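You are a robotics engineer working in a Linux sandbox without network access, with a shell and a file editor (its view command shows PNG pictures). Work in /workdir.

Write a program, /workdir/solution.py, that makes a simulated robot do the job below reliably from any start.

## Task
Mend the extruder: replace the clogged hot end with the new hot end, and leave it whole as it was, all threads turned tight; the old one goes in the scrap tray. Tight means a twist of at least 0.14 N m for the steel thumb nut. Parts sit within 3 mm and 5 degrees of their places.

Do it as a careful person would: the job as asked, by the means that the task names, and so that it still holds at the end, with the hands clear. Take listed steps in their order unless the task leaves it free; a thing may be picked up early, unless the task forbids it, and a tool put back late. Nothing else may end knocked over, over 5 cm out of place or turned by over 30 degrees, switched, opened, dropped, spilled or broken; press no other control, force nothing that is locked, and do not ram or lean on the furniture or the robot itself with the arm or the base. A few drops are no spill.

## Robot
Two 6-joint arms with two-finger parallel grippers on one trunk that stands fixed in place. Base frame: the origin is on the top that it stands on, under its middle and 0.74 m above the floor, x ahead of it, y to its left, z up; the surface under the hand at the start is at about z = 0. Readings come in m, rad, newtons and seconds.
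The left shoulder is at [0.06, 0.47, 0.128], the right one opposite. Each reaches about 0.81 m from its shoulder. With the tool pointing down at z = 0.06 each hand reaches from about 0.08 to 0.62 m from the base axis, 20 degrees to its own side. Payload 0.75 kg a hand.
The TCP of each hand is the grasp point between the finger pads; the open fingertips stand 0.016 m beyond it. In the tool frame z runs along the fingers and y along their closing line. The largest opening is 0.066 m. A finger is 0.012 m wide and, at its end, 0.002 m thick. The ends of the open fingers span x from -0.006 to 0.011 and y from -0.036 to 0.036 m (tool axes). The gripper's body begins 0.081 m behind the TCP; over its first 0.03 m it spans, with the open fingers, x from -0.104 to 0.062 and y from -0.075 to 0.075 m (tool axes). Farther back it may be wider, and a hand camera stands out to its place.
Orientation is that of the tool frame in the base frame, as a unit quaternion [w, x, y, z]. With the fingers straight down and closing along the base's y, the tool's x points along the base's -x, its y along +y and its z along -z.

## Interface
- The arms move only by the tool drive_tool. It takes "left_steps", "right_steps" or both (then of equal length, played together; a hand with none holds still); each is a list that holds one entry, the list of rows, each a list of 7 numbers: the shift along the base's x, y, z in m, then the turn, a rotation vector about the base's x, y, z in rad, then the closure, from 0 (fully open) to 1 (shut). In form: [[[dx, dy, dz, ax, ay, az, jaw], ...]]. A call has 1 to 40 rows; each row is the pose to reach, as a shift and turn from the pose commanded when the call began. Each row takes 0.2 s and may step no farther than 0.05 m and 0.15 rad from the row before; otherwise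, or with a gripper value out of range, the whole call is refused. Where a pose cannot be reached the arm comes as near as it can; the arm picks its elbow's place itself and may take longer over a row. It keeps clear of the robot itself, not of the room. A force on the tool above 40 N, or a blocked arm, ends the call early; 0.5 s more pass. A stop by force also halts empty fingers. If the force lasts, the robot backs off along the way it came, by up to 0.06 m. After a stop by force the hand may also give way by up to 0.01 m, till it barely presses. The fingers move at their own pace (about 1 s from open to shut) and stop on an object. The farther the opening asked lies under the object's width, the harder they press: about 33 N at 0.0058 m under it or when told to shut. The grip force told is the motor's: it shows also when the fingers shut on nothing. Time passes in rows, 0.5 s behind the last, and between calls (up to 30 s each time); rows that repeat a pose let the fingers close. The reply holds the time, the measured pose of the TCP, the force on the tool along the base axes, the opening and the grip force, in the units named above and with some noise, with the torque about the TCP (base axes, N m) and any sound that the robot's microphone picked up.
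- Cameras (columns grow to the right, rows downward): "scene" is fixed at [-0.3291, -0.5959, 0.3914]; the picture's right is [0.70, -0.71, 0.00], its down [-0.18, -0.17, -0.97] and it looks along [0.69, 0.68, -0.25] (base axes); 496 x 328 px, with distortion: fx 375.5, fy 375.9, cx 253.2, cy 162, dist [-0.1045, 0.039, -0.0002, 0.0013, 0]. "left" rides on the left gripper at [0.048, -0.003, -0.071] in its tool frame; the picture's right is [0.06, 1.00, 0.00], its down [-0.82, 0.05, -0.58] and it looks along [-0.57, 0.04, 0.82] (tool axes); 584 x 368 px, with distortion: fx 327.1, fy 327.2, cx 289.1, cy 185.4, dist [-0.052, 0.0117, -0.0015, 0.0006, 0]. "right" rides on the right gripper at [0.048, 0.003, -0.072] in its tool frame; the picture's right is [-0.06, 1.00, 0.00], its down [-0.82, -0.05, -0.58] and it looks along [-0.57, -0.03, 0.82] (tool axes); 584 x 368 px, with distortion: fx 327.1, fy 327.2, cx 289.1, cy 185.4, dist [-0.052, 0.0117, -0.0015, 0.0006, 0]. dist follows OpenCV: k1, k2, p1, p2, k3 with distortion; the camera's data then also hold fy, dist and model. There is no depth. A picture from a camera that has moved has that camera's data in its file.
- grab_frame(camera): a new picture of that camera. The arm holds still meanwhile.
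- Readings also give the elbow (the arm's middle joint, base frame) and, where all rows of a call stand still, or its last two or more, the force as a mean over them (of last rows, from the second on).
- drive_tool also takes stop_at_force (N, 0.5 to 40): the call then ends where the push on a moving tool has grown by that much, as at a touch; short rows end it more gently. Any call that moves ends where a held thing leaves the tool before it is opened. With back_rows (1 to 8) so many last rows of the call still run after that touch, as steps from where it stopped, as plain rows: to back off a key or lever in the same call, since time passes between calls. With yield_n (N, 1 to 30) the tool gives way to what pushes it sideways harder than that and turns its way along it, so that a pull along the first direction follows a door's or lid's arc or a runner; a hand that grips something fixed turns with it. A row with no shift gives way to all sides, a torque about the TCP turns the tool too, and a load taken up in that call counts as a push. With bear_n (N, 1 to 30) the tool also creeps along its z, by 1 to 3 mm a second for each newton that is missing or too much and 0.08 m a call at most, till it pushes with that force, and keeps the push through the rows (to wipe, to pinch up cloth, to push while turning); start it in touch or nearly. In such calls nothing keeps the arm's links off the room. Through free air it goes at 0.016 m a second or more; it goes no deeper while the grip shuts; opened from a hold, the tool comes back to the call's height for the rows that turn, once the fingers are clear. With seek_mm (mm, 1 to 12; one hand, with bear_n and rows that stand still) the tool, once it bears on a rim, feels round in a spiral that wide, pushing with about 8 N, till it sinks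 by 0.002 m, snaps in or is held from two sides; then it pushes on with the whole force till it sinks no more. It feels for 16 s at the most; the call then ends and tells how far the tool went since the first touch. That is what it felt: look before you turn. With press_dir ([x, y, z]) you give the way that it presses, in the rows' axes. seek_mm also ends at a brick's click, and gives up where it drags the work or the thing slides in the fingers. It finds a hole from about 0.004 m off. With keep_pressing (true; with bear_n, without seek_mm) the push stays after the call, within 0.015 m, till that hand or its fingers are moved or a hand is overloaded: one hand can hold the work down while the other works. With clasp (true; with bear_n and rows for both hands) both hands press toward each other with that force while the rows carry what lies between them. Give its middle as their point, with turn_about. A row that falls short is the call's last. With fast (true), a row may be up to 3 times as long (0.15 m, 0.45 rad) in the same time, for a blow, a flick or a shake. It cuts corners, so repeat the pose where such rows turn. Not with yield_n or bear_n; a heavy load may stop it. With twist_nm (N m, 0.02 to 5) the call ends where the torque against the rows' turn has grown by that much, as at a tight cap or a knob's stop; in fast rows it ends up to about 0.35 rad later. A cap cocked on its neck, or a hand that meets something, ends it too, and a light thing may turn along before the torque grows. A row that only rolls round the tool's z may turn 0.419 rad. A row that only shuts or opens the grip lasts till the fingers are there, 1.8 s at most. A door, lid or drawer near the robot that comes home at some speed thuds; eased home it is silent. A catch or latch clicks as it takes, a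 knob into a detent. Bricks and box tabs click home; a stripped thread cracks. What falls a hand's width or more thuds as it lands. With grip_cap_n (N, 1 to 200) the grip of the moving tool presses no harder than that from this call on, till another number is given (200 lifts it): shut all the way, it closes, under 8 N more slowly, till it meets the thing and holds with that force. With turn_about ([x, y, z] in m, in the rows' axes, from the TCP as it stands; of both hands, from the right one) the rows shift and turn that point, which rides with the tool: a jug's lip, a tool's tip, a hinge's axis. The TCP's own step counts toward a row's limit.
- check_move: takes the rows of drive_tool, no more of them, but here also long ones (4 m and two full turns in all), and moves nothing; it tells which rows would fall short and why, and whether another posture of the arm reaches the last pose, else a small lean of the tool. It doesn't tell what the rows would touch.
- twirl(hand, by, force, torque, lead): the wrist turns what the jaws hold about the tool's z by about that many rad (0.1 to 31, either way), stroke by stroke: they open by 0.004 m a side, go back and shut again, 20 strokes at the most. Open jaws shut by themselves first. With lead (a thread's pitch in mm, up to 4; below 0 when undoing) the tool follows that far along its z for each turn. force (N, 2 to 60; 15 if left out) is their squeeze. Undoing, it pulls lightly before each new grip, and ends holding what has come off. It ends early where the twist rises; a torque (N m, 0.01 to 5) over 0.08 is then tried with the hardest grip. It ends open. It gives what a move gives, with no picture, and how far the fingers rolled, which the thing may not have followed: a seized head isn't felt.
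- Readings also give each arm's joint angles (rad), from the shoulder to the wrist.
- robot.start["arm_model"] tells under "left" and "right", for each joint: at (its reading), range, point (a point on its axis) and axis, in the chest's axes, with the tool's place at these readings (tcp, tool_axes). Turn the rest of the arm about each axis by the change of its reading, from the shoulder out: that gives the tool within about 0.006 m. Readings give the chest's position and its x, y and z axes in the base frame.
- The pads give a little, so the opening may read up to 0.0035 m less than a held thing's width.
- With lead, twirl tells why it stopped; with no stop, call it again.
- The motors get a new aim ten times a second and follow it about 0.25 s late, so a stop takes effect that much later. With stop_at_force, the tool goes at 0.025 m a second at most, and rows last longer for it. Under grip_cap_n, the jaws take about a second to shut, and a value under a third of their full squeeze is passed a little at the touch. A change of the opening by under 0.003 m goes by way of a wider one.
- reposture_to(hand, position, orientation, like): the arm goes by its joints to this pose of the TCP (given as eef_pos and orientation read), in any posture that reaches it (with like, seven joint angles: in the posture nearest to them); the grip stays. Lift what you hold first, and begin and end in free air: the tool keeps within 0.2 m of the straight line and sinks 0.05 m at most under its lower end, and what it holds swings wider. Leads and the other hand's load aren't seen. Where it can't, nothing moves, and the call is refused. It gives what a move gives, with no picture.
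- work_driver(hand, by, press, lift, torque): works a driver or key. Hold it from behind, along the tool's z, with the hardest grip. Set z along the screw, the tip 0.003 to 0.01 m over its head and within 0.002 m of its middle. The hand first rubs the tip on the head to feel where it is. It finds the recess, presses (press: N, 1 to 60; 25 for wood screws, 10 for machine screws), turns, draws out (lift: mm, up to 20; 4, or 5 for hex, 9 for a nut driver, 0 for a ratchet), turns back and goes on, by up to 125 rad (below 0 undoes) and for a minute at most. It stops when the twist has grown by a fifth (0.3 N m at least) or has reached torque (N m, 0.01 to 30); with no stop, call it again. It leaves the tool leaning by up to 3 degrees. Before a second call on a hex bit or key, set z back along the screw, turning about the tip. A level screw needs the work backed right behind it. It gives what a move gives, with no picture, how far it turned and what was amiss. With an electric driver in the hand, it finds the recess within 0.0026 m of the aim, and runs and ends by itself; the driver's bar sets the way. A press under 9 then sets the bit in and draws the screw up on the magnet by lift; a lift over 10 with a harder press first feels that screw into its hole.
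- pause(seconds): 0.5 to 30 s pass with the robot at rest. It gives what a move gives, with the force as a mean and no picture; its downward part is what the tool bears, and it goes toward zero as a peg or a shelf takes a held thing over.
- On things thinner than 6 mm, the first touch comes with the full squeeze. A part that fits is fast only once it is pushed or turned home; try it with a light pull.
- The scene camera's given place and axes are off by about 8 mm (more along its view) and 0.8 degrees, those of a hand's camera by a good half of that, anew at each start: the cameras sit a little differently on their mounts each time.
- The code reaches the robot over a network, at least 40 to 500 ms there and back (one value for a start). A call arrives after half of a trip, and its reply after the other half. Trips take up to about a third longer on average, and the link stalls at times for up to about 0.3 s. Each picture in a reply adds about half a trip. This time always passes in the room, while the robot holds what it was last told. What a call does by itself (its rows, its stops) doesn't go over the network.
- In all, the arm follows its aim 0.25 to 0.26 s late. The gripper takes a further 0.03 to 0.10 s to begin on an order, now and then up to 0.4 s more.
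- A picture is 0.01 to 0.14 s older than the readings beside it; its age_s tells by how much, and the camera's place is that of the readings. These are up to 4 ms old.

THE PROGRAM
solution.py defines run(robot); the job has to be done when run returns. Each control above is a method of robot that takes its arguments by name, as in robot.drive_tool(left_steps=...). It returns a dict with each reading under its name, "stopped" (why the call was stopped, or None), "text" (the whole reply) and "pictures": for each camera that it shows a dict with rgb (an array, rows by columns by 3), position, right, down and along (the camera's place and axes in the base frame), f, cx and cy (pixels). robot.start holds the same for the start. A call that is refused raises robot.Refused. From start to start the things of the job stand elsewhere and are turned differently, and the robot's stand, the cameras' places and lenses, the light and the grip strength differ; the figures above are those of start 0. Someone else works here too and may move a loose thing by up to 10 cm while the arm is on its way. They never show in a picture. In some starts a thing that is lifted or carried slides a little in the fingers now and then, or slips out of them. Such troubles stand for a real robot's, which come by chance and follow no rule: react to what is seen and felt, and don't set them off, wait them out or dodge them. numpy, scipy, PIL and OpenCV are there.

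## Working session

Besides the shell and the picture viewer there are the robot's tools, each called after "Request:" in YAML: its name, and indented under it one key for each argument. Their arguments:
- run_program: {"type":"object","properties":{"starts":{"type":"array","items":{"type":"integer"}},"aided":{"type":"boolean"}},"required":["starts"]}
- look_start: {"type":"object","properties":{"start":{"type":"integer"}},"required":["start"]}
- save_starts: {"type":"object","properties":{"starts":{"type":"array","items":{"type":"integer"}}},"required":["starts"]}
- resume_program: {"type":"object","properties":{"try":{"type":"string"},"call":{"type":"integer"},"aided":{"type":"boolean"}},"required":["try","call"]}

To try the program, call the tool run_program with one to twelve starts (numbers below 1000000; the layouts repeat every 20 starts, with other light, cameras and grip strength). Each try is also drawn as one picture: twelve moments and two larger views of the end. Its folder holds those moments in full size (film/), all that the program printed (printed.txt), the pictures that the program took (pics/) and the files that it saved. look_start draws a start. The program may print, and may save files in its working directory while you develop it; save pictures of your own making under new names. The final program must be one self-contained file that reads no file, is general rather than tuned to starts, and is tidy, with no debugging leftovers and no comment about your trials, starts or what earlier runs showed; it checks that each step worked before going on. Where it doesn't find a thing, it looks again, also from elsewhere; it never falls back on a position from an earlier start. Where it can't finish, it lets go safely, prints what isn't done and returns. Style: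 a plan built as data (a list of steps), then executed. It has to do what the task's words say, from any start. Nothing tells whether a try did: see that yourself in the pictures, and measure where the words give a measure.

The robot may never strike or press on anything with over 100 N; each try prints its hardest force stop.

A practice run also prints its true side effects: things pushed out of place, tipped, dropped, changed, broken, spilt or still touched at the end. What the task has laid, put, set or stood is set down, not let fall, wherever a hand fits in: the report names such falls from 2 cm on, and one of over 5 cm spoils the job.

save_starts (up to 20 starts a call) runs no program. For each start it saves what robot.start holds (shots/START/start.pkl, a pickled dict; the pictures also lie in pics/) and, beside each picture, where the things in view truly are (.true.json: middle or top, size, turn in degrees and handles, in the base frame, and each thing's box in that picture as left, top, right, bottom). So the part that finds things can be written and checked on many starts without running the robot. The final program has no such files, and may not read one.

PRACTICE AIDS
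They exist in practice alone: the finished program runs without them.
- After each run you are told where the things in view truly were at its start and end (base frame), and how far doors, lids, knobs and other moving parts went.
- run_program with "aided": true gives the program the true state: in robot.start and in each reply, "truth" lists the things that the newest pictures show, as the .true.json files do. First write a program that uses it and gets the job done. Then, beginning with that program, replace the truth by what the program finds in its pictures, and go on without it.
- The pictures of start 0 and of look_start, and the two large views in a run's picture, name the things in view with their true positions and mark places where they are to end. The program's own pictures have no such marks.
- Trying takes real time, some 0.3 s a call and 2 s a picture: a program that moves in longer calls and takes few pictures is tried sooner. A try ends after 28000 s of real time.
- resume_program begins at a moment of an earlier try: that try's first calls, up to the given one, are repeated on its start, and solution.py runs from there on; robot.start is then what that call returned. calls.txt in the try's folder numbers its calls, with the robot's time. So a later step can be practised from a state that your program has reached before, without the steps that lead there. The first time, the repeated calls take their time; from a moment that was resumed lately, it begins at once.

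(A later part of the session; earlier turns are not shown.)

```bash
cd /workdir && wc -l src/*.py && ls dev && ls runs | tail -20
```

```text
    96 src/a_head.py
    87 src/b_solid.py
    89 src/c_shapes.py
   233 src/d_vision.py
   333 src/e_arm.py
   419 src/f_scene.py
   280 src/g_way.py
   161 src/h_looking.py
   492 src/i_steps.py
  2190 total
P2.pkl
P3.pkl
a1.py
a2.py
a3.py
a4.py
a5.py
a6.py
a7.py
a8.py
b1.py
ba.py
ba1.pkl
base.py
body.py
cam.py
drops.py
dry.py
e1.py
ed.py
ends.py
env.py
env0.py
feas.py
hook.py
hotfit.py
inhand.py
kin.py
model.py
mont.py
moved.py
plot.py
recal.py
replay.py
res.py
seq.py
shapes_param.py
sol_018.py
t.py
t1.py
t2.py
t3.py
t4.py
t5.py
t_find.py
t_plate.py
tp.py
viz.py
x.py
x1.py
x2.py
x3.py
x4.py
x_body.py
x_common.py
x_nut.py
x_scan.py
035_start66
035_start67
035_start68
035_start69
035_start70
036_start63
036_start67
036_start71
036_start72
036_start73
036_start74
036_start75
036_start76
036_start77
036_start78
036_start79
036_start82
037_start67
038_start67
039_start67
```

```bash
cd /workdir && cat src/a_head.py src/b_solid.py src/c_shapes.py
```

```text
"""Replaces the clogged hot end of the extruder and puts the extruder together again.

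The job is a list of steps (PLAN, at the end of this file).  Every part is found by fitting
a model of its edges to the pictures of the hand cameras.  The same fits tell how the hands
truly stand, which the joint readings give only roughly.
"""
from copy import copy
from functools import lru_cache, partial
from itertools import islice, product

import cv2
import numpy as np
from scipy.spatial import KDTree
from scipy.spatial.transform import Rotation

MM = 0.001
DEG = np.pi / 180
UP = np.array([0.0, 0.0, 1.0])


# ---------------------------------------------------------------- poses (4 x 4 matrices)

def rot(vector):
    return cv2.Rodrigues(np.array(vector, float))[0]


def rotvec(matrix):
    return Rotation.from_matrix(matrix).as_rotvec()


def square(axes):
    """The rotation whose columns are nearest to these three axes."""
    u, _, vt = np.linalg.svd(np.array(axes, float).T)
    return u @ vt


def pose(place=(0, 0, 0), axes=None):
    T = np.eye(4)
    T[:3, 3] = place
    if axes is not None:
        T[:3, :3] = axes
    return T


def place_mm(x, y, z, yaw=0.0, pitch=0.0):
    """A pose from millimetres and degrees."""
    return pose(np.array([x, y, z]) * MM, rot([0, 0, yaw * DEG]) @ rot([0, pitch * DEG, 0]))


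def inverse(T):
    return pose(-T[:3, :3].T @ T[:3, 3], T[:3, :3].T)


def carry(T, points):
    return np.asarray(points, float) @ T[:3, :3].T + T[:3, 3]


def shifted(T, shift):
    return pose(T[:3, 3] + shift, T[:3, :3])


def nudge(twist, centre):
    """The motion that turns by twist[3:] about centre and shifts by twist[:3]."""
    R = rot(twist[3:])
    return pose(centre - R @ centre + twist[:3], R)


def between(A, B):
    """Shift and turn, along the base axes, that lead from pose A to pose B."""
    return np.r_[B[:3, 3] - A[:3, 3], rotvec(B[:3, :3] @ A[:3, :3].T)]


def moved(T, twist):
    return pose(T[:3, 3] + twist[:3], rot(twist[3:]) @ T[:3, :3])


def norm(vector):
    return float(np.linalg.norm(vector))


def unit(vector):
    return np.asarray(vector, float) / max(norm(vector), 1e-12)


def heading(vector):
    return float(np.arctan2(vector[1], vector[0]))


def wrap(angle):
    return (angle + np.pi) % (2 * np.pi) - np.pi


def spread(shift_mm, turn_deg):
    """Standard deviations of a pose, from one or three values for each half."""
    return np.r_[np.broadcast_to(shift_mm, 3) * MM, np.broadcast_to(turn_deg, 3) * DEG]


# ---------------------------------------------------------------- shapes (given in mm)

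(TABLE, WOOD, BURNT, ORANGE, POCKET, BLACK, STEEL, WHITE, PALE, BORE, HEATER, BLUE, BRASS, RED, SOOT, FINGER,
 ANY, HIDDEN) = range(18)


class Solid:
    """A convex body, lofted through rings of points."""

    def __init__(self, rings, side, ends=None):
        rings = np.asarray(rings, float) * MM
        k, n, _ = rings.shape
        self.rings, self.corners = rings, rings.reshape(-1, 3)
        index = np.arange(k * n).reshape(k, n)
        after = np.roll(index, -1, 1)
        quads = np.stack([index[:-1], after[:-1], after[1:], index[1:]], -1).reshape(-1, 4)
        q = self.corners[quads]
        caps = [np.cross(r - r.mean(0), np.roll(r, -1, 0) - r.mean(0)).sum(0) for r in rings[[0, -1]]]
        normals = np.vstack([np.cross(q[:, 2] - q[:, 0], q[:, 3] - q[:, 1]), caps])
        centres = np.vstack([q.mean(1), rings[[0, -1]].mean(1)])
        normals *= np.sign(((centres - self.corners.mean(0)) * normals).sum(1))[:, None]
        self.normals = normals / np.linalg.norm(normals, axis=1)[:, None]
        self.offsets = (self.normals * centres).sum(1)
        ends = side if ends is None else ends
        self.material = np.r_[np.resize(side, (k - 1) * n), ends, ends]
        face = index[:-1]
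        stack = np.vstack([np.full(n, (k - 1) * n), face, np.full(n, (k - 1) * n + 1)])
        self.edges = np.c_[np.r_[index.ravel(), face.ravel()], np.r_[after.ravel(), index[1:].ravel()]]
        self.edge_faces = np.c_[np.r_[stack[:-1].ravel(), face.ravel()],
                                np.r_[stack[1:].ravel(), np.roll(face, 1, 1).ravel()]]

    def entry(self, eye, rays):
        """For each ray, how far along it the body begins (inf if it misses) and the material there."""
        gap = self.offsets - self.normals @ eye
        rate = rays @ self.normals.T
        with np.errstate(divide="ignore", invalid="ignore"):
            t = gap / rate
        enter = np.where(rate < 0, t, -np.inf)
        near = enter.max(1)
        far = np.where(rate >= 0, t, np.inf).min(1)
        return np.where((near < far) & (far > 0), near, np.inf), self.material[enter.argmax(1)]

    def gap(self, points):
        """A lower bound of each point's distance from the body."""
        return (points @ self.normals.T - self.offsets).max(1)

    def skin(self, spacing):
        """Points all over the surface."""
        middles = np.broadcast_to(self.rings.mean(1, keepdims=True), self.rings.shape)
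        rings, points = [middles[0], *self.rings, middles[-1]], []
        for low, high in zip(rings, rings[1:]):
            for ring in np.linspace(low, high, 2 + int(np.linalg.norm(high - low, axis=1).max() / spacing)):
                after = np.roll(ring, -1, 0)
                points += list(np.linspace(ring, after, 2 + int(np.linalg.norm(after - ring, axis=1).max() / spacing)))
        return np.vstack(points)


def cloud(solids, spacing):
    """Points on the surfaces of the solids, about so far apart; of close neighbours the outermost is kept."""
    points = np.vstack([solid.skin(spacing) for solid in solids])
    points = points[np.argsort(-np.linalg.norm(points - points.mean(0), axis=1))]
    return points[np.unique(np.rint(points / spacing), axis=0, return_index=True)[1]]


def board(x, y, z, side, ends=None, corner=0.0, steps=4):
    """A box over three ranges; its upright edges may be rounded."""
    points = []
    for i, (sx, sy) in enumerate([(1, 1), (0, 1), (0, 0), (1, 0)]):
        centre = np.array([x[sx] - (2 * sx - 1) * corner, y[sy] - (2 * sy - 1) * corner])
        for a in np.linspace(i, i + 1, steps if corner else 1) * np.pi / 2:
            points.append(centre + corner * np.array([np.cos(a), np.sin(a)]))
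    return Solid([[[*p, h] for p in points] for h in z], side, ends)


def turned(profile, side, ends=None, at=(0, 0), sides=24):
    """A turned body about an upright axis, from (radius, height) pairs."""
    a = np.arange(sides) * 2 * np.pi / sides
    grow = 1 + (np.pi / sides) ** 2 / 3
    return Solid([np.c_[at[0] + grow * r * np.cos(a), at[1] + grow * r * np.sin(a), np.full(sides, h)]
                  for r, h in profile], side, ends)


def hole(radius, height, at=(0, 0), material=ANY):
    """The mouth of a hole, as a patch on the face that it pierces."""
    return turned([(radius, height - 0.02), (radius, height + 0.02)], material, at=at, sides=20)



def chamfered(x, half, z, cut, material):
    """A bar along x with its four long edges cut."""
    ring = [(-half, z[0] + cut), (cut - half, z[0]), (half - cut, z[0]), (half, z[0] + cut),
            (half, z[1] - cut), (half - cut, z[1]), (cut - half, z[1]), (-half, z[1] - cut)]
    return Solid([[[end, *p] for p in ring] for end in x], material)


def bench(x, foot, inner, outer):
    """A plywood bench, 80 mm high, of a foot, two walls and a top."""
    return ([board(x, (-foot, foot), (0, 4), BURNT, WOOD, 2, 2), board(x, (-outer, outer), (70, 80), BURNT, WOOD, 2, 2)]
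            + [board(x, y, (4, 70), [WOOD, BURNT], WOOD) for y in ((-outer, -inner), (inner, outer))])


def hot_end(top, body, collar, heater, nozzle, bore):
    """Its origin is under the collar; z points to the stub."""
    return [turned([(6.7, -25.9), (8.9, -23.6), (8.9, 0)], body), turned([(13.4, 0), (13.4, 4.9)], collar),
            turned([(5.9, 4.9), (5.9, 18), (5, 19)], body, top), turned([(2, -36.2), (2, -25.9)], ANY, sides=12),
            turned([(5.2, -50.2), (7.7, -47.8), (7.7, -37.2), (6.7, -36.2)], heater),
            turned([(0.7, -59.5), (3.8, -56.2), (3.8, -50.2)], nozzle, sides=16),
            hole(1.5, 19, material=bore)]


def fingers(opening, material=HIDDEN, margin=0.0):
    """The two fingers in the tool frame."""
    h, m, solids = opening / 2 / MM, margin, []
    for s in (-1, 1):
        rings = [[(front + m, s * (h + inner - m), z), (back - m, s * (h + inner - m), z),
                  (back - m, s * (h + outer + m), z), (front + m, s * (h + outer + m), z)]
                 for front, back, inner, outer, z in ((19.5, -21.4, 5.5, 26.3, -40), (8.4, -1.5, -0.07, 1.57, 15.4 + m))]
        solids += [Solid(rings, material),
                   board((-40, 23), sorted((s * (h + 8), s * (h + 60))), (-70, -36), HIDDEN)]
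    return solids


def leaflet(ends):
    """The wedge that the leaning leaflet takes up; its foot lies along y."""
    side = [(0, 0), (193, 0), (193, 270), (138, 270)]
    return [Solid([[(x, y, z) for x, z in side] for y in ends], HIDDEN)]


STUDS = [(2, -52), (2, 52)]
SOCKET = (-10, 0)
STUD_TOP = 107.5
STAND = (bench((-38, 34), 88, 62, 72) + [hole(9.6, 80, SOCKET)]
         + [turned([(2, 80), (2, STUD_TOP - 1.3), (0.9, STUD_TOP)], ANY, at=at, sides=10) for at in STUDS])
RACK = bench((-22, 22), 61, 35, 45) + [hole(9.6, 80, (0, y)) for y in (-20, 20)]
TRAY = ([board((-72, 72), (-52, 52), (0, 4), RED, corner=10)]
        + [board((-65, 65), y, (4, 35), RED) for y in ((-55, -50), (50, 55))]
        + [board(x, (-45, 45), (4, 35), RED) for x in ((-75, -70), (70, 75))]
        + [turned([(8, 4), (8, 35)], RED, at=(x, y), sides=8) for x in (-65, 65) for y in (-45, 45)])
PLATE = [board((-27, 27), (-64, 64), (0, 12), ORANGE, corner=3), hole(7, 12, (-8, 0)), hole(15, 0, (-8, 0), POCKET),
         *(hole(2.6, z, (4, y)) for _, y in STUDS for z in (0, 12))]
KNOB = (-10, 0, 49.5)
MOTOR = [board((-24, 26), (-64, 64), (0, 6), BLACK, corner=3), board((-20, 0), (-17, 17), (6, 42), BLACK),
         *(chamfered(x, 17.5, (7, 41.7), 3, m) for x, m in (((0, 6), STEEL), ((6, 21), BLACK), ((21, 27), STEEL))),
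         turned([(3.9, 42), (3.9, KNOB[2] - 1), (2.9, KNOB[2])], BLUE, at=KNOB[:2], sides=16),
         board((-27.5, -20), (-16, 16), (17.5, 34), HIDDEN)]
NUT = [turned([(9.35, 0), (9.85, 0.8), (9.85, 12)], ANY, STEEL), hole(2.7, 12)]
NEW_HOT_END = hot_end(WHITE, WHITE, STEEL, HEATER, BRASS, BORE)
SHADED_HOT_END = hot_end(PALE, ANY, ANY, HEATER, BRASS, BORE)
OLD_HOT_END = hot_end(SOOT, SOOT, SOOT, SOOT, SOOT, SOOT)
LEAFLET_WIDTH = 420
WALL = [board((0, 40), (-600, 600), (0, 600), HIDDEN)]
TRUNK = [turned([(52, 0), (52, 55), (34, 118)], HIDDEN, sides=12),
         Solid([np.array([[-25, -22, 0], [25, -22, 0], [25, 22, 0], [-25, 22, 0]]) + [x, 0, z]
                for x, z in ((0, 100), (-190, 500))], HIDDEN)]
TABLE_TOP = [board((-900, 900), (-900, 900), (-20, 0), TABLE)]
ARM_FOOT = [turned([(115, 0), (115, 30)], HIDDEN, sides=12), turned([(75, 30), (75, 170)], HIDDEN, sides=12),
            board((-240, 0), (-85, 85), (0, 100), HIDDEN)]

# Colours are ranges of (brightness, red - green, blue - green), as logarithms and less the table's own.
TABLE_TINT = (4.9, -0.15, -0.18)
COLOURS = {TABLE: ((-0.8, -0.06, -0.06), (0.3, 0.05, 0.05)),
           WOOD: ((-1.0, 0.22, -0.35), (0.4, 0.42, -0.08)),
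           BURNT: ((-2.5, 0.15, -0.13), (-1.1, 0.5, 0.2)),
           ORANGE: ((-1.0, 0.6, -1.2), (0.2, 1.0, -0.38)),
           POCKET: ((-1.3, 0.6, -1.2), (0.2, 1.1, -0.38)),
           BLACK: ((-2.2, 0.08, 0.05), (-0.62, 0.25, 0.25)),
           STEEL: ((-0.6, 0.08, 0.03), (0.7, 0.25, 0.2)),
           WHITE: ((-0.1, 0.12, 0.05), (0.8, 0.26, 0.18)),
           PALE: ((-1.4, 0.07, -0.03), (0.8, 0.26, 0.2)),
           HEATER: ((-1.1, 0.51, -1.2), (0.2, 0.9, -0.38)),
           BLUE: ((-1.0, -0.7, 0.45), (0.1, -0.1, 1.0)),
           BRASS: ((-1.2, 0.25, -1.3), (0.3, 0.6, -0.4)),
           RED: ((-1.8, 0.62, -0.2), (0.1, 1.4, 0.15)),
           SOOT: ((-2.5, 0.1, -0.3), (-0.5, 0.7, 0.2)),
           FINGER: ((-2.5, 0.05, -0.05), (-0.6, 0.25, 0.2))}
```

```bash
cd /workdir && cat src/d_vision.py src/e_arm.py
```

```text
# ---------------------------------------------------------------- seeing

COLOUR_SOFTNESS = np.array([0.2, 0.05, 0.06], np.float32)
BORDER = 14


def camera_pose(picture):
    return pose(picture["position"], square([picture["right"], picture["down"], picture["along"]]))


def blobs(mask, smallest, most=15):
    """The columns and rows of each patch in the mask, the largest first."""
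    _, labels, stats, _ = cv2.connectedComponentsWithStats(mask.astype(np.uint8))
    order = [i for i in np.argsort(-stats[:, 4]) if i > 0 and stats[i, 4] >= smallest]
    return [np.argwhere(labels == i)[:, ::-1] for i in order[:most]]


class View:
    """A picture without distortion, and how well each pixel suits each material."""

    def __init__(self, picture):
        rgb = np.asarray(picture["rgb"])[:, :, :3]
        self.pose = camera_pose(picture)
        self.f = float(picture["f"])
        self.centre = np.array([picture["cx"], picture["cy"]], float) + BORDER
        self.size = np.array(rgb.shape[1::-1]) + 2 * BORDER
        lens = np.array([[self.f, 0, picture["cx"]], [0, picture.get("fy", self.f), picture["cy"]], [0, 0, 1]])
        ideal = np.array([[self.f, 0, self.centre[0]], [0, self.f, self.centre[1]], [0, 0, 1]])
        mx, my = cv2.initUndistortRectifyMap(lens, np.array(picture.get("dist", np.zeros(5)), float), None, ideal,
                                             tuple(int(n) for n in self.size), cv2.CV_32FC1)
        self.valid = (mx > 1) & (my > 1) & (mx < rgb.shape[1] - 2) & (my < rgb.shape[0] - 2)
        self.rgb = cv2.remap(rgb.astype(np.float32), mx, my, cv2.INTER_CUBIC, borderMode=cv2.BORDER_REPLICATE)
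        logs = np.log(np.maximum(cv2.GaussianBlur(self.rgb, (0, 0), 0.8), 0) + 8)
        tint = np.dstack([logs.mean(2), logs[..., 0] - logs[..., 1], logs[..., 2] - logs[..., 1]])
        green = (tint[..., 1] < -0.06) & (tint[..., 2] < -0.04) & (tint[..., 0] > 4) & self.valid
        self.tint = tint - (np.median(tint[green], 0) if green.sum() > 500 else np.float32(TABLE_TINT))
        self.suits = np.ones((HIDDEN + 1,) + self.valid.shape, np.float32)
        for material, (low, high) in COLOURS.items():
            excess = np.maximum(np.maximum(np.float32(low) - self.tint, self.tint - np.float32(high)), 0)
            self.suits[material] = np.exp(-0.5 * ((excess / COLOUR_SOFTNESS) ** 2).sum(2))
        pit = cv2.morphologyEx(tint[..., 0], cv2.MORPH_BLACKHAT, cv2.getStructuringElement(cv2.MORPH_ELLIPSE, (21, 21)))
        self.suits[BORE] = np.clip(pit / 0.15 - 0.5, 0, 1)

    def project(self, points):
        p = carry(inverse(self.pose), points)
        return self.f * p[..., :2] / np.maximum(p[..., 2:], 0.004) + self.centre

    def rays(self, pixels):
        flat = (np.asarray(pixels, float) - self.centre) / self.f
        return np.concatenate([flat, np.ones_like(flat[..., :1])], -1) @ self.pose[:3, :3].T

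    def on_level(self, pixels, height):
        rays, eye = self.rays(pixels), self.pose[:3, 3]
        return eye + rays * (height - eye[2]) / np.minimum(rays[..., 2:], -0.02)

    def lookup(self, pixels):
        """Whole-number columns and rows of pixels, and whether they lie in the picture."""
        x, y = np.moveaxis(np.clip(np.rint(pixels), 0, self.size - 1).astype(int), -1, 0)
        return x, y, self.valid[y, x]

    def shows(self, points, material):
        """How well the picture suits the material at these points, and whether they lie in it."""
        x, y, seen = self.lookup(self.project(points))
        suits = cv2.erode(self.suits[material], np.ones((3, 3), np.uint8))
        return suits[y, x], seen & (carry(inverse(self.pose), points)[..., 2] > 0.02)

    def in_sight(self, points, bodies):
        """Which of the points lie in the picture, and not behind the bodies."""
        pixels, depth = self.project(points), carry(inverse(self.pose), points)[:, 2]
        return self.lookup(pixels)[2] & (depth > 0.02) & (self.cast(pixels, bodies)[0] > depth - 3 * MM)

    def cast(self, pixels, bodies):
        """Depth and material of what the bodies, (solids, pose) pairs, show at these pixels."""
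        depth, material = np.full(len(pixels), np.inf), np.full(len(pixels), ANY)
        rays = self.rays(pixels)
        for solids, T in bodies:
            eye, local = carry(inverse(T), self.pose[:3, 3]), rays @ T[:3, :3]
            for solid in solids:
                corners = carry(T, solid.corners)
                near = np.arange(len(pixels))
                if carry(inverse(self.pose), corners)[:, 2].min() > 0.004:
                    box = self.project(corners)
                    near = near[((pixels >= box.min(0)) & (pixels <= box.max(0))).all(1)]
                d, m = solid.entry(eye, local[near])
                first = d < depth[near]
                depth[near[first]], material[near[first]] = d[first], m[first]
        return depth, material


class Outline:
    """Points along the visible edges of some bodies, with the material expected on each side."""

    def __init__(self, view, bodies, others=(), spacing=3.0):
        points, along, source = [], [], []
        for b, (solids, T) in enumerate(bodies):
            eye = carry(inverse(T), view.pose[:3, 3])
            for s, solid in enumerate(solids):
                front = (solid.normals @ eye > solid.offsets)[solid.edge_faces]
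                kinds = solid.material[solid.edge_faces]
                shown = np.flatnonzero((front[:, 0] != front[:, 1]) | front.all(1) & (kinds[:, 0] != kinds[:, 1]))
                ends = carry(T, solid.corners[solid.edges[shown]])
                drawn = view.project(ends)
                length = np.minimum(np.linalg.norm(drawn[:, 1] - drawn[:, 0], axis=1), 900)
                reach = np.cumsum(length)
                marks = np.arange(spacing / 2, length.sum(), spacing)
                edge = np.minimum(np.searchsorted(reach, marks), len(reach) - 1)
                part = 1 - (reach[edge] - marks) / length[edge]
                points.append(ends[edge, 0] + part[:, None] * (ends[edge, 1] - ends[edge, 0]))
                along.append(ends[edge, 1] - ends[edge, 0])
                source.append(np.c_[np.full(len(edge), b), np.full(len(edge), s), shown[edge], part])
        points, along, source = np.vstack(points), np.vstack(along), np.vstack(source)
        depth = carry(inverse(view.pose), points)[:, 2]
        pixels = view.project(points)
        keep = (depth > 0.015) & view.lookup(pixels)[2]
        points, along, source, depth, pixels = (a[keep] for a in (points, along, source, depth, pixels))
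        step = view.project(points + along * 0.01) - pixels
        normals = np.c_[step[:, 1], -step[:, 0]] / np.maximum(np.linalg.norm(step, axis=1), 1e-9)[:, None]
        probes = (pixels + np.array([-0.3, 0.3, -2.2, 2.2])[:, None, None] * normals).reshape(-1, 2)
        hit, kind = (a.reshape(4, -1) for a in view.cast(probes, list(bodies) + list(others)))
        keep = ((hit[:2].min(0) > depth - 1.5 * MM) & (np.abs(hit[:2] - depth).min(0) < 4 * MM)
                & (kind[0] != kind[1]) & (kind[:2] == kind[2:]).all(0) & (kind != HIDDEN).all(0))
        self.points, self.normals, self.sides, self.source = points[keep], normals[keep], kind[2:, keep], source[keep]

    def thinned(self, count):
        thin, every = copy(self), max(1, len(self.points) // count)
        thin.points, thin.normals, thin.sides = self.points[::every], self.normals[::every], self.sides[:, ::every]
        return thin

    def agreement(self, view, pixels, offset=2.0):
        """How well the colours on both sides of the points suit, for pixels of shape (..., points, 2)."""
        x, y, seen = zip(*(view.lookup(pixels + sign * offset * self.normals) for sign in (-1, 1)))
        score = 1.0
        for here, there in ((0, 1), (1, 0)):
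            own = view.suits[self.sides[here], y[here], x[here]]
            unlike = 1 - 0.75 * view.suits[self.sides[there], y[here], x[here]]
            score = score * np.where(self.sides[here] == ANY, unlike, own) * seen[here]
        return score

    def match(self, view, reach):
        """For each point, the likeliest edge in the picture within reach along its normal, and a weight."""
        pixels = view.project(self.points)
        steps = np.arange(-reach - 2, reach + 2.01, 0.5)
        line = pixels + steps[:, None, None] * self.normals
        tangent = self.normals[:, ::-1] * [-1, 1]
        colour = 0
        for slide in (-1.0, 0.0, 1.0):
            at = (line + slide * tangent).astype(np.float32)
            colour = colour + cv2.remap(view.rgb, at[..., 0], at[..., 1], cv2.INTER_LINEAR) / 3
        slope = np.linalg.norm(colour[4:] - colour[:-4], axis=2)
        steps, line = steps[2:-2], line[2:-2]
        peak = np.zeros(slope.shape, bool)
        peak[1:-1] = (slope[1:-1] >= slope[:-2]) & (slope[1:-1] > slope[2:])
        strength = np.clip((slope - 6) / (slope + 20), 0, 1)
        score = peak * strength * (0.02 + self.agreement(view, line))
        best = np.clip((score * np.exp(-0.5 * (steps[:, None] / reach) ** 2)).argmax(0), 1, len(steps) - 2)
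        column = np.arange(len(pixels))
        before, top, behind = (slope[best + i, column] for i in (-1, 0, 1))
        fine = np.clip(0.25 * (before - behind) / np.minimum(before - 2 * top + behind, -1e-6), -0.5, 0.5)
        found = pixels + (steps[best] + fine)[:, None] * self.normals
        return found, np.clip(score[best, column] * 2, 0, 1)


class Fit:
    """The motion that brings bodies onto their edges in the pictures, and how well they then match."""

    def __init__(self, twist, centre, covariance, share=0.0, count=0):
        self.twist, self.centre, self.covariance = twist, centre, covariance
        self.motion, self.share, self.count = nudge(twist, centre), share, count


def slide_into_place(view, outline, centre, deviation):
    """Coarse search: breeds twists, within the deviation, till the colours beside the edges suit best."""
    outline = outline.thinned(160)
    arms = outline.points - centre

    def drawn(twists):
        return view.project(outline.points + twists[:, None, :3] + np.cross(twists[:, None, 3:], arms))

    gain = np.linalg.norm(drawn(np.eye(6) * 1e-4) - drawn(np.zeros((1, 6))), axis=2).mean(1) / 1e-4
    random = np.random.default_rng(0)
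    kept = np.zeros((1, 6))
    twists = random.normal(size=(1500, 6)) * deviation * 1.2
    for offset in np.geomspace(np.clip((gain * deviation).max() / 2, 3, 9), 2.5, 5):
        twists = np.vstack([kept, twists])
        pixels = drawn(twists)
        score = (outline.agreement(view, pixels, offset) + outline.agreement(view, pixels, 2.5)).mean(1)
        kept = twists[np.argsort(-score * np.exp(-0.01 * ((twists / deviation) ** 2).sum(1)))[:20]]
        twists = np.repeat(kept, 20, 0) + random.normal(size=(400, 6)) * np.minimum(0.5 * offset / gain, 0.4 * deviation)
    return kept[0]


def fit_edges(views, bodies, centre, deviation, coarse=True, reaches=(8, 5, 3, 2, 2)):
    """Moves the bodies as one, by about the given deviation at most, till their edges match the views.

    views holds (view, bodies that hide them) pairs.
    """
    twist = np.zeros(6)

    def outlines():
        motion = nudge(twist, centre)
        placed = [(solids, motion @ T) for solids, T in bodies]
        drawn = [(view, Outline(view, placed, others)) for view, others in views]
        return [(view, outline) for view, outline in drawn if len(outline.points) >= 8]

    drawn = outlines()
    if coarse and drawn:
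        twist = slide_into_place(*drawn[0], centre, deviation)
        drawn = outlines()
    for reach in reaches:
        if not drawn:
            return Fit(np.zeros(6), centre, np.diag(deviation ** 2))
        start = nudge(twist, centre)
        matches = [outline.match(view, reach) for view, outline in drawn]
        for scale in (reach / 2, reach / 3, max(reach / 5, 0.5)):
            motion = nudge(twist, centre) @ inverse(start)
            rows, errors, weights = [], [], []
            for (view, outline), (found, weight) in zip(drawn, matches):
                points = carry(motion, outline.points)
                local = carry(inverse(view.pose), points)
                n = outline.normals
                pull = np.c_[n, -(n * local[:, :2]).sum(1) / local[:, 2]] * view.f / local[:, 2:] @ view.pose[:3, :3].T
                rows.append(np.c_[pull, np.cross(points - centre - twist[:3], pull)])
                errors.append(((found - view.project(points)) * n).sum(1))
                weights.append(weight)
            rows, errors, weights = np.vstack(rows), np.hstack(errors), np.hstack(weights)
            trust = weights / (1 + (errors / scale) ** 2) ** 2 / (2.5 * scale) ** 2
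            information = (rows.T * trust) @ rows + np.diag(deviation ** -2.0)
            twist = twist + np.linalg.solve(information, (rows.T * trust) @ errors - twist / deviation ** 2)
        drawn = outlines()
    good = (np.abs(errors) < 1.0) & (weights > 0.2)
    return Fit(twist, centre, np.linalg.inv(information), float(good.mean()), int(good.sum()))


# ---------------------------------------------------------------- the arms

JOINTS = [0, 1, 3, 4, 5, 6]
PLAY = np.array([3.0, 12.5, 6.5, 2.5, 3.5, 2.5]) * 1e-3    # how far a joint trails its command, in rad
FINE = [1, 3, 4, 5]
FRICTION = np.array([24.0, 24.0, 11.0])                    # force readings beyond these, in N, mean a contact
FULL_OPENING = 66 * MM
DOWN = np.diag([-1.0, 1.0, -1.0])


class Trouble(Exception):
    """A step didn't work."""


def screws(axes, points, centre):
    """How the centre shifts and turns, in columns, with a turn about each of these lines."""
    return np.vstack([np.cross(axes, centre - points).T, axes.T])


class Chain:
    """The kinematics of an arm, in the base frame. The last joint counts as turning about the tool's z."""

    def __init__(self, model, chest):
        self.tool = chest @ pose(model["tcp"], square(model["tool_axes"]))
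        self.points = carry(chest, np.array(model["point"])[JOINTS])
        axes = np.array([chest[:3, :3] @ unit(model["axis"][j]) for j in JOINTS])
        self.signs = np.r_[np.ones(5), np.sign(axes[5] @ self.tool[:3, 2])]
        self.axes, self.start = axes * self.signs[:, None], np.array(model["at"])[JOINTS] * self.signs
        self.limits = np.sort(np.array(model["range"])[JOINTS] * self.signs[:, None])

    def forward(self, q):
        """The tool's pose, and a point on and the direction of each joint's axis."""
        R, t, points, axes = np.eye(3), np.zeros(3), np.empty((6, 3)), np.empty((6, 3))
        for i in range(6):
            points[i], axes[i] = R @ self.points[i] + t, R @ self.axes[i]
            R = R @ rot(self.axes[i] * (q[i] - self.start[i]))
            t = points[i] - R @ self.points[i]
        return pose(t, R) @ self.tool, points, axes

    def solve(self, T, q):
        """The joint angles next to q that give this pose, or None."""
        for _ in range(30):
            now, points, axes = self.forward(q)
            error = between(now, T)
            if np.abs(error).max() < 1e-5:
                return q
            J = screws(axes, points, now[:3, 3])
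            step = np.linalg.solve(J.T @ J + 1e-6 * np.eye(6), J.T @ error)
            q = q + step / max(1.0, np.abs(step).max() / 0.5)
        return None

    def posture(self, T):
        """The joint angles for this pose with the elbow up and the wrist bent down, or None."""
        wrist = carry(T, [0, 0, -norm(self.tool[:3, 3] - self.points[4])])
        swing = wrap(heading(wrist - self.points[1]) - heading(self.points[4] - self.points[1]))
        q = np.array([self.start[0] + swing * self.axes[0, 2], 0.0, 1.4, 0.0, 1.4, 0.0])
        now, _, axes = self.forward(q)
        q[5] = between(now, T)[3:] @ axes[5]
        q = self.solve(T, q)
        if q is not None and wrap(q[4]) < 0:
            q = np.r_[q[:3], q[3] + np.pi, -q[4], q[5] + np.pi]
        return None if q is None else wrap(q)

    def ease(self, q):
        """Positive where the joints are clear of their stops, the elbow is bent and the wrist is not straight."""
        return min(np.minimum(q - self.limits[:, 0], self.limits[:, 1] - q).min() - 0.04, q[2] - 0.35, q[4] - 0.3)


class Calibration:
    """How each arm, its camera and its fingers differ from the readings, and where the base is beside the stand.

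    The stand's frame is the frame of the whole job: x across it, y along it, z up from the table.
    A sighting compares a camera's pose, as a picture shows it, with camera(centre), which gives
    that pose as the state has it and how it shifts and turns about the centre with each part of the state.
    """

    def __init__(self):
        arm = np.r_[np.array([1.5, 1.5, 1.5, 3, 3, 3]) * DEG, spread(4.5, 0.45), np.full(3, MM)]
        self.prior = np.diag(np.r_[arm, arm, 3.0, 3.0, 3.0] ** -2)
        self.state, self.covariance, self.sightings = np.zeros(len(self.prior)), np.linalg.inv(self.prior), []

    def base(self):
        x, y, yaw = self.state[-3:]
        return pose([x, y, 0], rot(yaw * UP))

    def doubt(self, camera, centre):
        rates = camera(centre)[1]
        return np.sqrt(np.diag(rates @ self.covariance @ rates.T))

    def learn(self, camera, shown, fit, floor):
        self.sightings.append((camera, shown, fit.centre, np.linalg.inv(fit.covariance + np.diag(floor ** 2))))
        for _ in range(12):
            information, pull = self.prior.copy(), -self.prior @ self.state
            for camera, shown, centre, weight in self.sightings:
                expected, rates = camera(centre)
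                motion = shown @ inverse(expected)
                error = np.r_[carry(motion, centre) - centre, rotvec(motion[:3, :3])]
                trust = rates.T @ weight / np.sqrt(1 + error @ weight @ error / 8)
                information, pull = information + trust @ rates, pull + trust @ error
            self.covariance = np.linalg.inv(information)
            self.state = self.state + self.covariance @ pull
            if pull @ self.covariance @ pull < 0.05:
                break


class Hand:
    """An arm with its gripper and camera. Joint angles are as read; poses are true ones, in the stand's frame."""

    def __init__(self, robot, side, calibration):
        start = robot.start
        self.robot, self.side, self.calibration = robot, side, calibration
        own = np.arange(15) + 15 * (side == "right")
        self.of_joints, self.of_mount, self.of_fingers = own[:6], own[6:12], own[12:]    # its share of the calibration
        self.outward = 1 if side == "left" else -1
        self.chain = Chain(start["arm_model"][side], pose(start["chest position"], square(start["chest axes"])))
        self.given_mount = inverse(self.chain.tool) @ camera_pose(start["pictures"][side])
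        self.q, self.closure, self.load, self.parked = self.chain.start, 0.0, None, False
        self.blank = View(start["pictures"][side])
        self.read(start)
        self.aim, self.sag, self.commanded = self.q, np.zeros(6), self.chain.tool.copy()
        if norm(rotvec(self.commanded[:3, :3] @ DOWN)) < 3 * DEG:
            self.commanded[:3, :3] = DOWN

    def finger_offset(self):
        return self.calibration.state[self.of_fingers]

    def axes(self, q):
        """The tool's pose, and a point on and the direction of each joint's axis."""
        base = self.calibration.base()
        tool, points, axes = self.chain.forward(q + self.calibration.state[self.of_joints])
        return base @ tool @ pose(self.finger_offset()), carry(base, points), axes @ base[:3, :3].T

    def tool(self, q=None):
        return self.axes(self.q if q is None else q)[0]

    def skeleton(self, q):
        """Where the shoulder, the elbow and the wrist are."""
        return self.axes(q)[1][[1, 2, 4]]

    def mount(self):
        return moved(self.given_mount, self.calibration.state[self.of_mount])

    def camera_on_tool(self, tool, centre):
        """The camera, in the sense of Calibration, on a tool of known pose."""
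        eye, rates = tool @ self.mount(), np.zeros((6, len(self.calibration.state)))
        rates[:3, self.of_mount[:3]] = tool[:3, :3]
        rates[:, self.of_mount[3:]] = screws(tool[:3, :3].T, eye[:3, 3], centre)
        return eye, rates

    def camera_on_arm(self, q, centre):
        """The camera, in the sense of Calibration, at these joint angles."""
        tool, points, axes = self.axes(q)
        eye, rates = self.camera_on_tool(tool, centre)
        rates[:3, self.of_fingers] = tool[:3, :3]
        rates[:, self.of_joints] = screws(axes, points, centre)
        rates[:, -3:] = np.c_[np.eye(6, 2), screws(UP[None], self.calibration.base()[:3, 3], centre)]
        return eye, rates

    def joints(self, T, near=None, least=0.0):
        """The readings at which the tool has the pose T, or None where that is not within easy reach."""
        offsets = self.calibration.state[self.of_joints]
        T = inverse(self.calibration.base()) @ T @ pose(-self.finger_offset())
        q = self.chain.posture(T) if near is None else self.chain.solve(T, near + offsets)
        return q - offsets if q is not None and self.chain.ease(q - offsets) > least else None

    def line(self, T, start=None, step=8 * MM):
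        """Joint angles along the straight way to the pose T, or None."""
        path = [self.q if start is None else start]
        origin, least = self.tool(path[0]), min(self.chain.ease(path[0]), 0.0) - 0.03
        way = between(origin, T)
        for part in np.linspace(0, 1, 2 + int(max(norm(way[:3]) / step, norm(way[3:]) / 0.12)))[1:]:
            path.append(self.joints(moved(origin, way * part), path[-1], least))
            if path[-1] is None:
                return None
        return path[1:]

    def read(self, reply):
        w, x, y, z = reply[self.side + "_orientation"]
        T = pose(reply[self.side + "_eef_pos"], Rotation.from_quat([x, y, z, w]).as_matrix())
        rough = np.array(reply[self.side + "_joint angles"])[JOINTS] * self.chain.signs
        q = self.chain.solve(T, rough)
        self.q, self.opening = rough if q is None else q, reply[self.side + "_gripper_width"]
        self.force = np.array(reply[self.side + "_force"])
        return reply

    def rows(self, aims):
        return {self.side + "_steps": [[[*map(float, between(self.commanded, self.chain.forward(aim + self.sag)[0])), self.closure]
                                        for aim in aims]]}

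    def rehearse(self, aims):
        """Whether the arm, which keeps clear of the robot by itself, would get to the last of these joint angles."""
        aims = aims[::-1 - len(aims) // 40][::-1]
        return " %d (" % len(aims) not in self.robot.check_move(**self.rows(aims))["text"]

    def send(self, aims, closure=None, **options):
        """Commands these joint angles, one set to a row; tells whether all were run or an option stopped them."""
        self.closure, self.parked = self.closure if closure is None else closure, False
        for first in range(0, len(aims), 40):
            reply = self.read(self.robot.drive_tool(**self.rows(aims[first:first + 40]), **options))
            stop = reply["stopped"] or ("out of reach" if "out of reach" in reply["text"] else "")
            self.aim = self.q - self.sag if stop else aims[first:first + 40][-1]
            self.commanded = self.chain.forward(self.aim + self.sag)[0]
            if self.load and ("left the tool" in stop or self.opening < self.load.grip.width - 6 * MM):
                part = self.let_go()
                part.lose()
                raise Trouble("the " + part.name + " slipped out of the fingers")
            if "torque" in stop:
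                return False
            if stop:
                raise Trouble("the " + self.side + " arm stopped: " + stop)
        return True

    def let_go(self):
        """Notes that the part in the hand stays where it is now."""
        part, self.load = self.load, None
        part.pose, part.holder = self.tool() @ part.pose, None
        return part

    def follow(self, path, free=True):
        """Moves through the joint angles of the path, with each joint led by its play.

        In free air the command then stands in the middle of the play, wherever the arm has got to.
        """
        aims, side, last = [], np.zeros(6), self.q if free else self.aim
        for q in path:
            moving = np.abs(q - last) > 0.0006
            side, last = np.where(moving, np.sign(q - last), side), np.where(moving, q, last)
            aims.append(q + side * PLAY)
        self.send(self.in_steps([self.aim] + aims) + [aims[-1]] * 2 + [path[-1]])
        if free:
            if norm(self.force / FRICTION) > 1 and norm(between(self.tool(), self.tool(self.aim))[:3]) > 2 * MM:
                self.relax()
                raise Trouble("the " + self.side + " hand met something")
            self.aim, self.sag = self.q, self.sag + self.aim - self.q

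    def straight(self, T, free=True):
        path = self.line(T)
        if path is None:
            raise Trouble("the " + self.side + " arm cannot move straight there")
        self.follow(path, free)

    def creep(self, T, slack=5 * MM, step=8 * MM):
        """Goes straight to T in short moves till the tool is held up; gives the distance that is left."""
        path, way = self.line(T, step=step), unit(T[:3, 3] - self.tool()[:3, 3])
        if path is None:
            raise Trouble("the " + self.side + " arm cannot move straight there")
        for q in path:
            self.follow([q], free=False)
            #DEV note('   creep', mmdeg(between(self.tool(), self.tool(self.aim))))
            if between(self.tool(), self.tool(self.aim))[:3] @ way > slack or norm(self.force / FRICTION) > 1:
                break
        return between(self.tool(), T)[:3] @ way

    def in_steps(self, aims):
        """The same way, with more rows where one would be too long."""
        poses, rows = [self.chain.forward(q)[0] for q in aims], []
        for a, b, A, B in zip(aims, aims[1:], poses, poses[1:]):
            way = between(A, B)
            n = 1 + int(max(norm(way[:3]) / 0.035, norm(way[3:]) / 0.125, np.abs(b - a).max() / 0.16))
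            rows += [a + (b - a) * k / n for k in range(1, n + 1)]
        return rows

    def rates(self, point):
        """How a point that rides on the tool shifts and turns with each joint."""
        tool, points, axes = self.axes(self.q)
        return screws(axes, points, carry(tool, point))

    def settle(self, T, point=(0, 0, 0), within=0.4 * MM, tries=10):
        """Corrects the pose in free air, and gives the error that is left at this point of the tool.

        The last millimetres are left to the shoulder and the wrist, while friction holds the other joints still.
        """
        point, scale, sag = np.asarray(point, float), np.array([1, 1, 0.4, 0, 0, 0.05]), self.sag
        for attempt in range(tries + 1):
            error = between(self.tool() @ pose(point), T @ pose(point))
            #DEV note('   settle', mmdeg(error))
            upright = norm(error[3:5]) < (0.7 + 0.15 * attempt) * DEG
            if upright and norm(error * scale) < within or attempt == tries:
                return error
            rates, step = self.rates(point)[:, FINE] * scale[:, None], np.zeros(6)
            step[FINE] = np.linalg.solve(rates.T @ rates + 1e-4 * np.eye(4), rates.T @ (error * scale))
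            step[FINE] *= np.linalg.norm(rates, axis=0) * np.abs(step[FINE]) > 0.45 * within
            try:
                if norm(error[:3]) > 3 * MM or not upright or np.abs(step).max() > 1.5 * DEG:
                    self.straight(T)
                else:
                    self.follow([self.q + 0.8 * step])
            except Trouble:
                self.aim, self.sag = self.aim + self.sag - sag, sag
                raise

    def spin(self, angle, point, rise=0.0, step=0.38, **options):
        """Rolls the tool about its z through a point of it; anticlockwise, seen from the wrist, if positive."""
        aims = [self.aim]
        for part in np.linspace(0, 1, 2 + int(abs(angle) / step))[1:]:
            T = self.commanded @ nudge(np.array([0, 0, -rise, 0, 0, -angle]) * part, point + self.finger_offset())
            aims.append(self.chain.solve(T, aims[-1] + self.sag) - self.sag)
        return self.send(aims[1:], **options)

    def lean(self, rise):
        """Commands the tool up or down by the shoulder alone; gives how far it stays behind."""
        step, height = np.zeros(6), self.tool()[2, 3] + rise
        step[1] = rise / self.rates(np.zeros(3))[2, 1]
        aim = np.where(step == 0, self.aim, self.q + step + np.sign(step) * PLAY)
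        self.send(self.in_steps([self.aim, (self.aim + aim) / 2, aim, aim]))
        return (height - self.tool()[2, 3]) * np.sign(rise)

    def relax(self):
        """Takes the push off whatever the tool touches."""
        self.send(self.in_steps([self.aim, self.q]))

    def set_opening(self, opening):
        closure = float(np.clip(1 - opening / FULL_OPENING, 0, 1))
        if closure != self.closure:
            self.send([self.aim] * 2, closure)

    def look(self):
        view = View(self.robot.grab_frame(camera=self.side)["pictures"][self.side])
        view.hand, view.q, view.opening = self, self.q, self.opening
        return self.place(view)

    def imagine(self, q):
        """A view with the camera's place at these joint angles, to tell what it could show."""
        view = copy(self.blank)
        view.hand, view.q, view.opening = self, q, self.opening if self.load else FULL_OPENING
        return self.place(view)

    def place(self, view):
        """Gives the view the pose that the calibration now says."""
        view.tool = self.tool(view.q)
        view.pose = view.tool @ self.mount()
        return view
```

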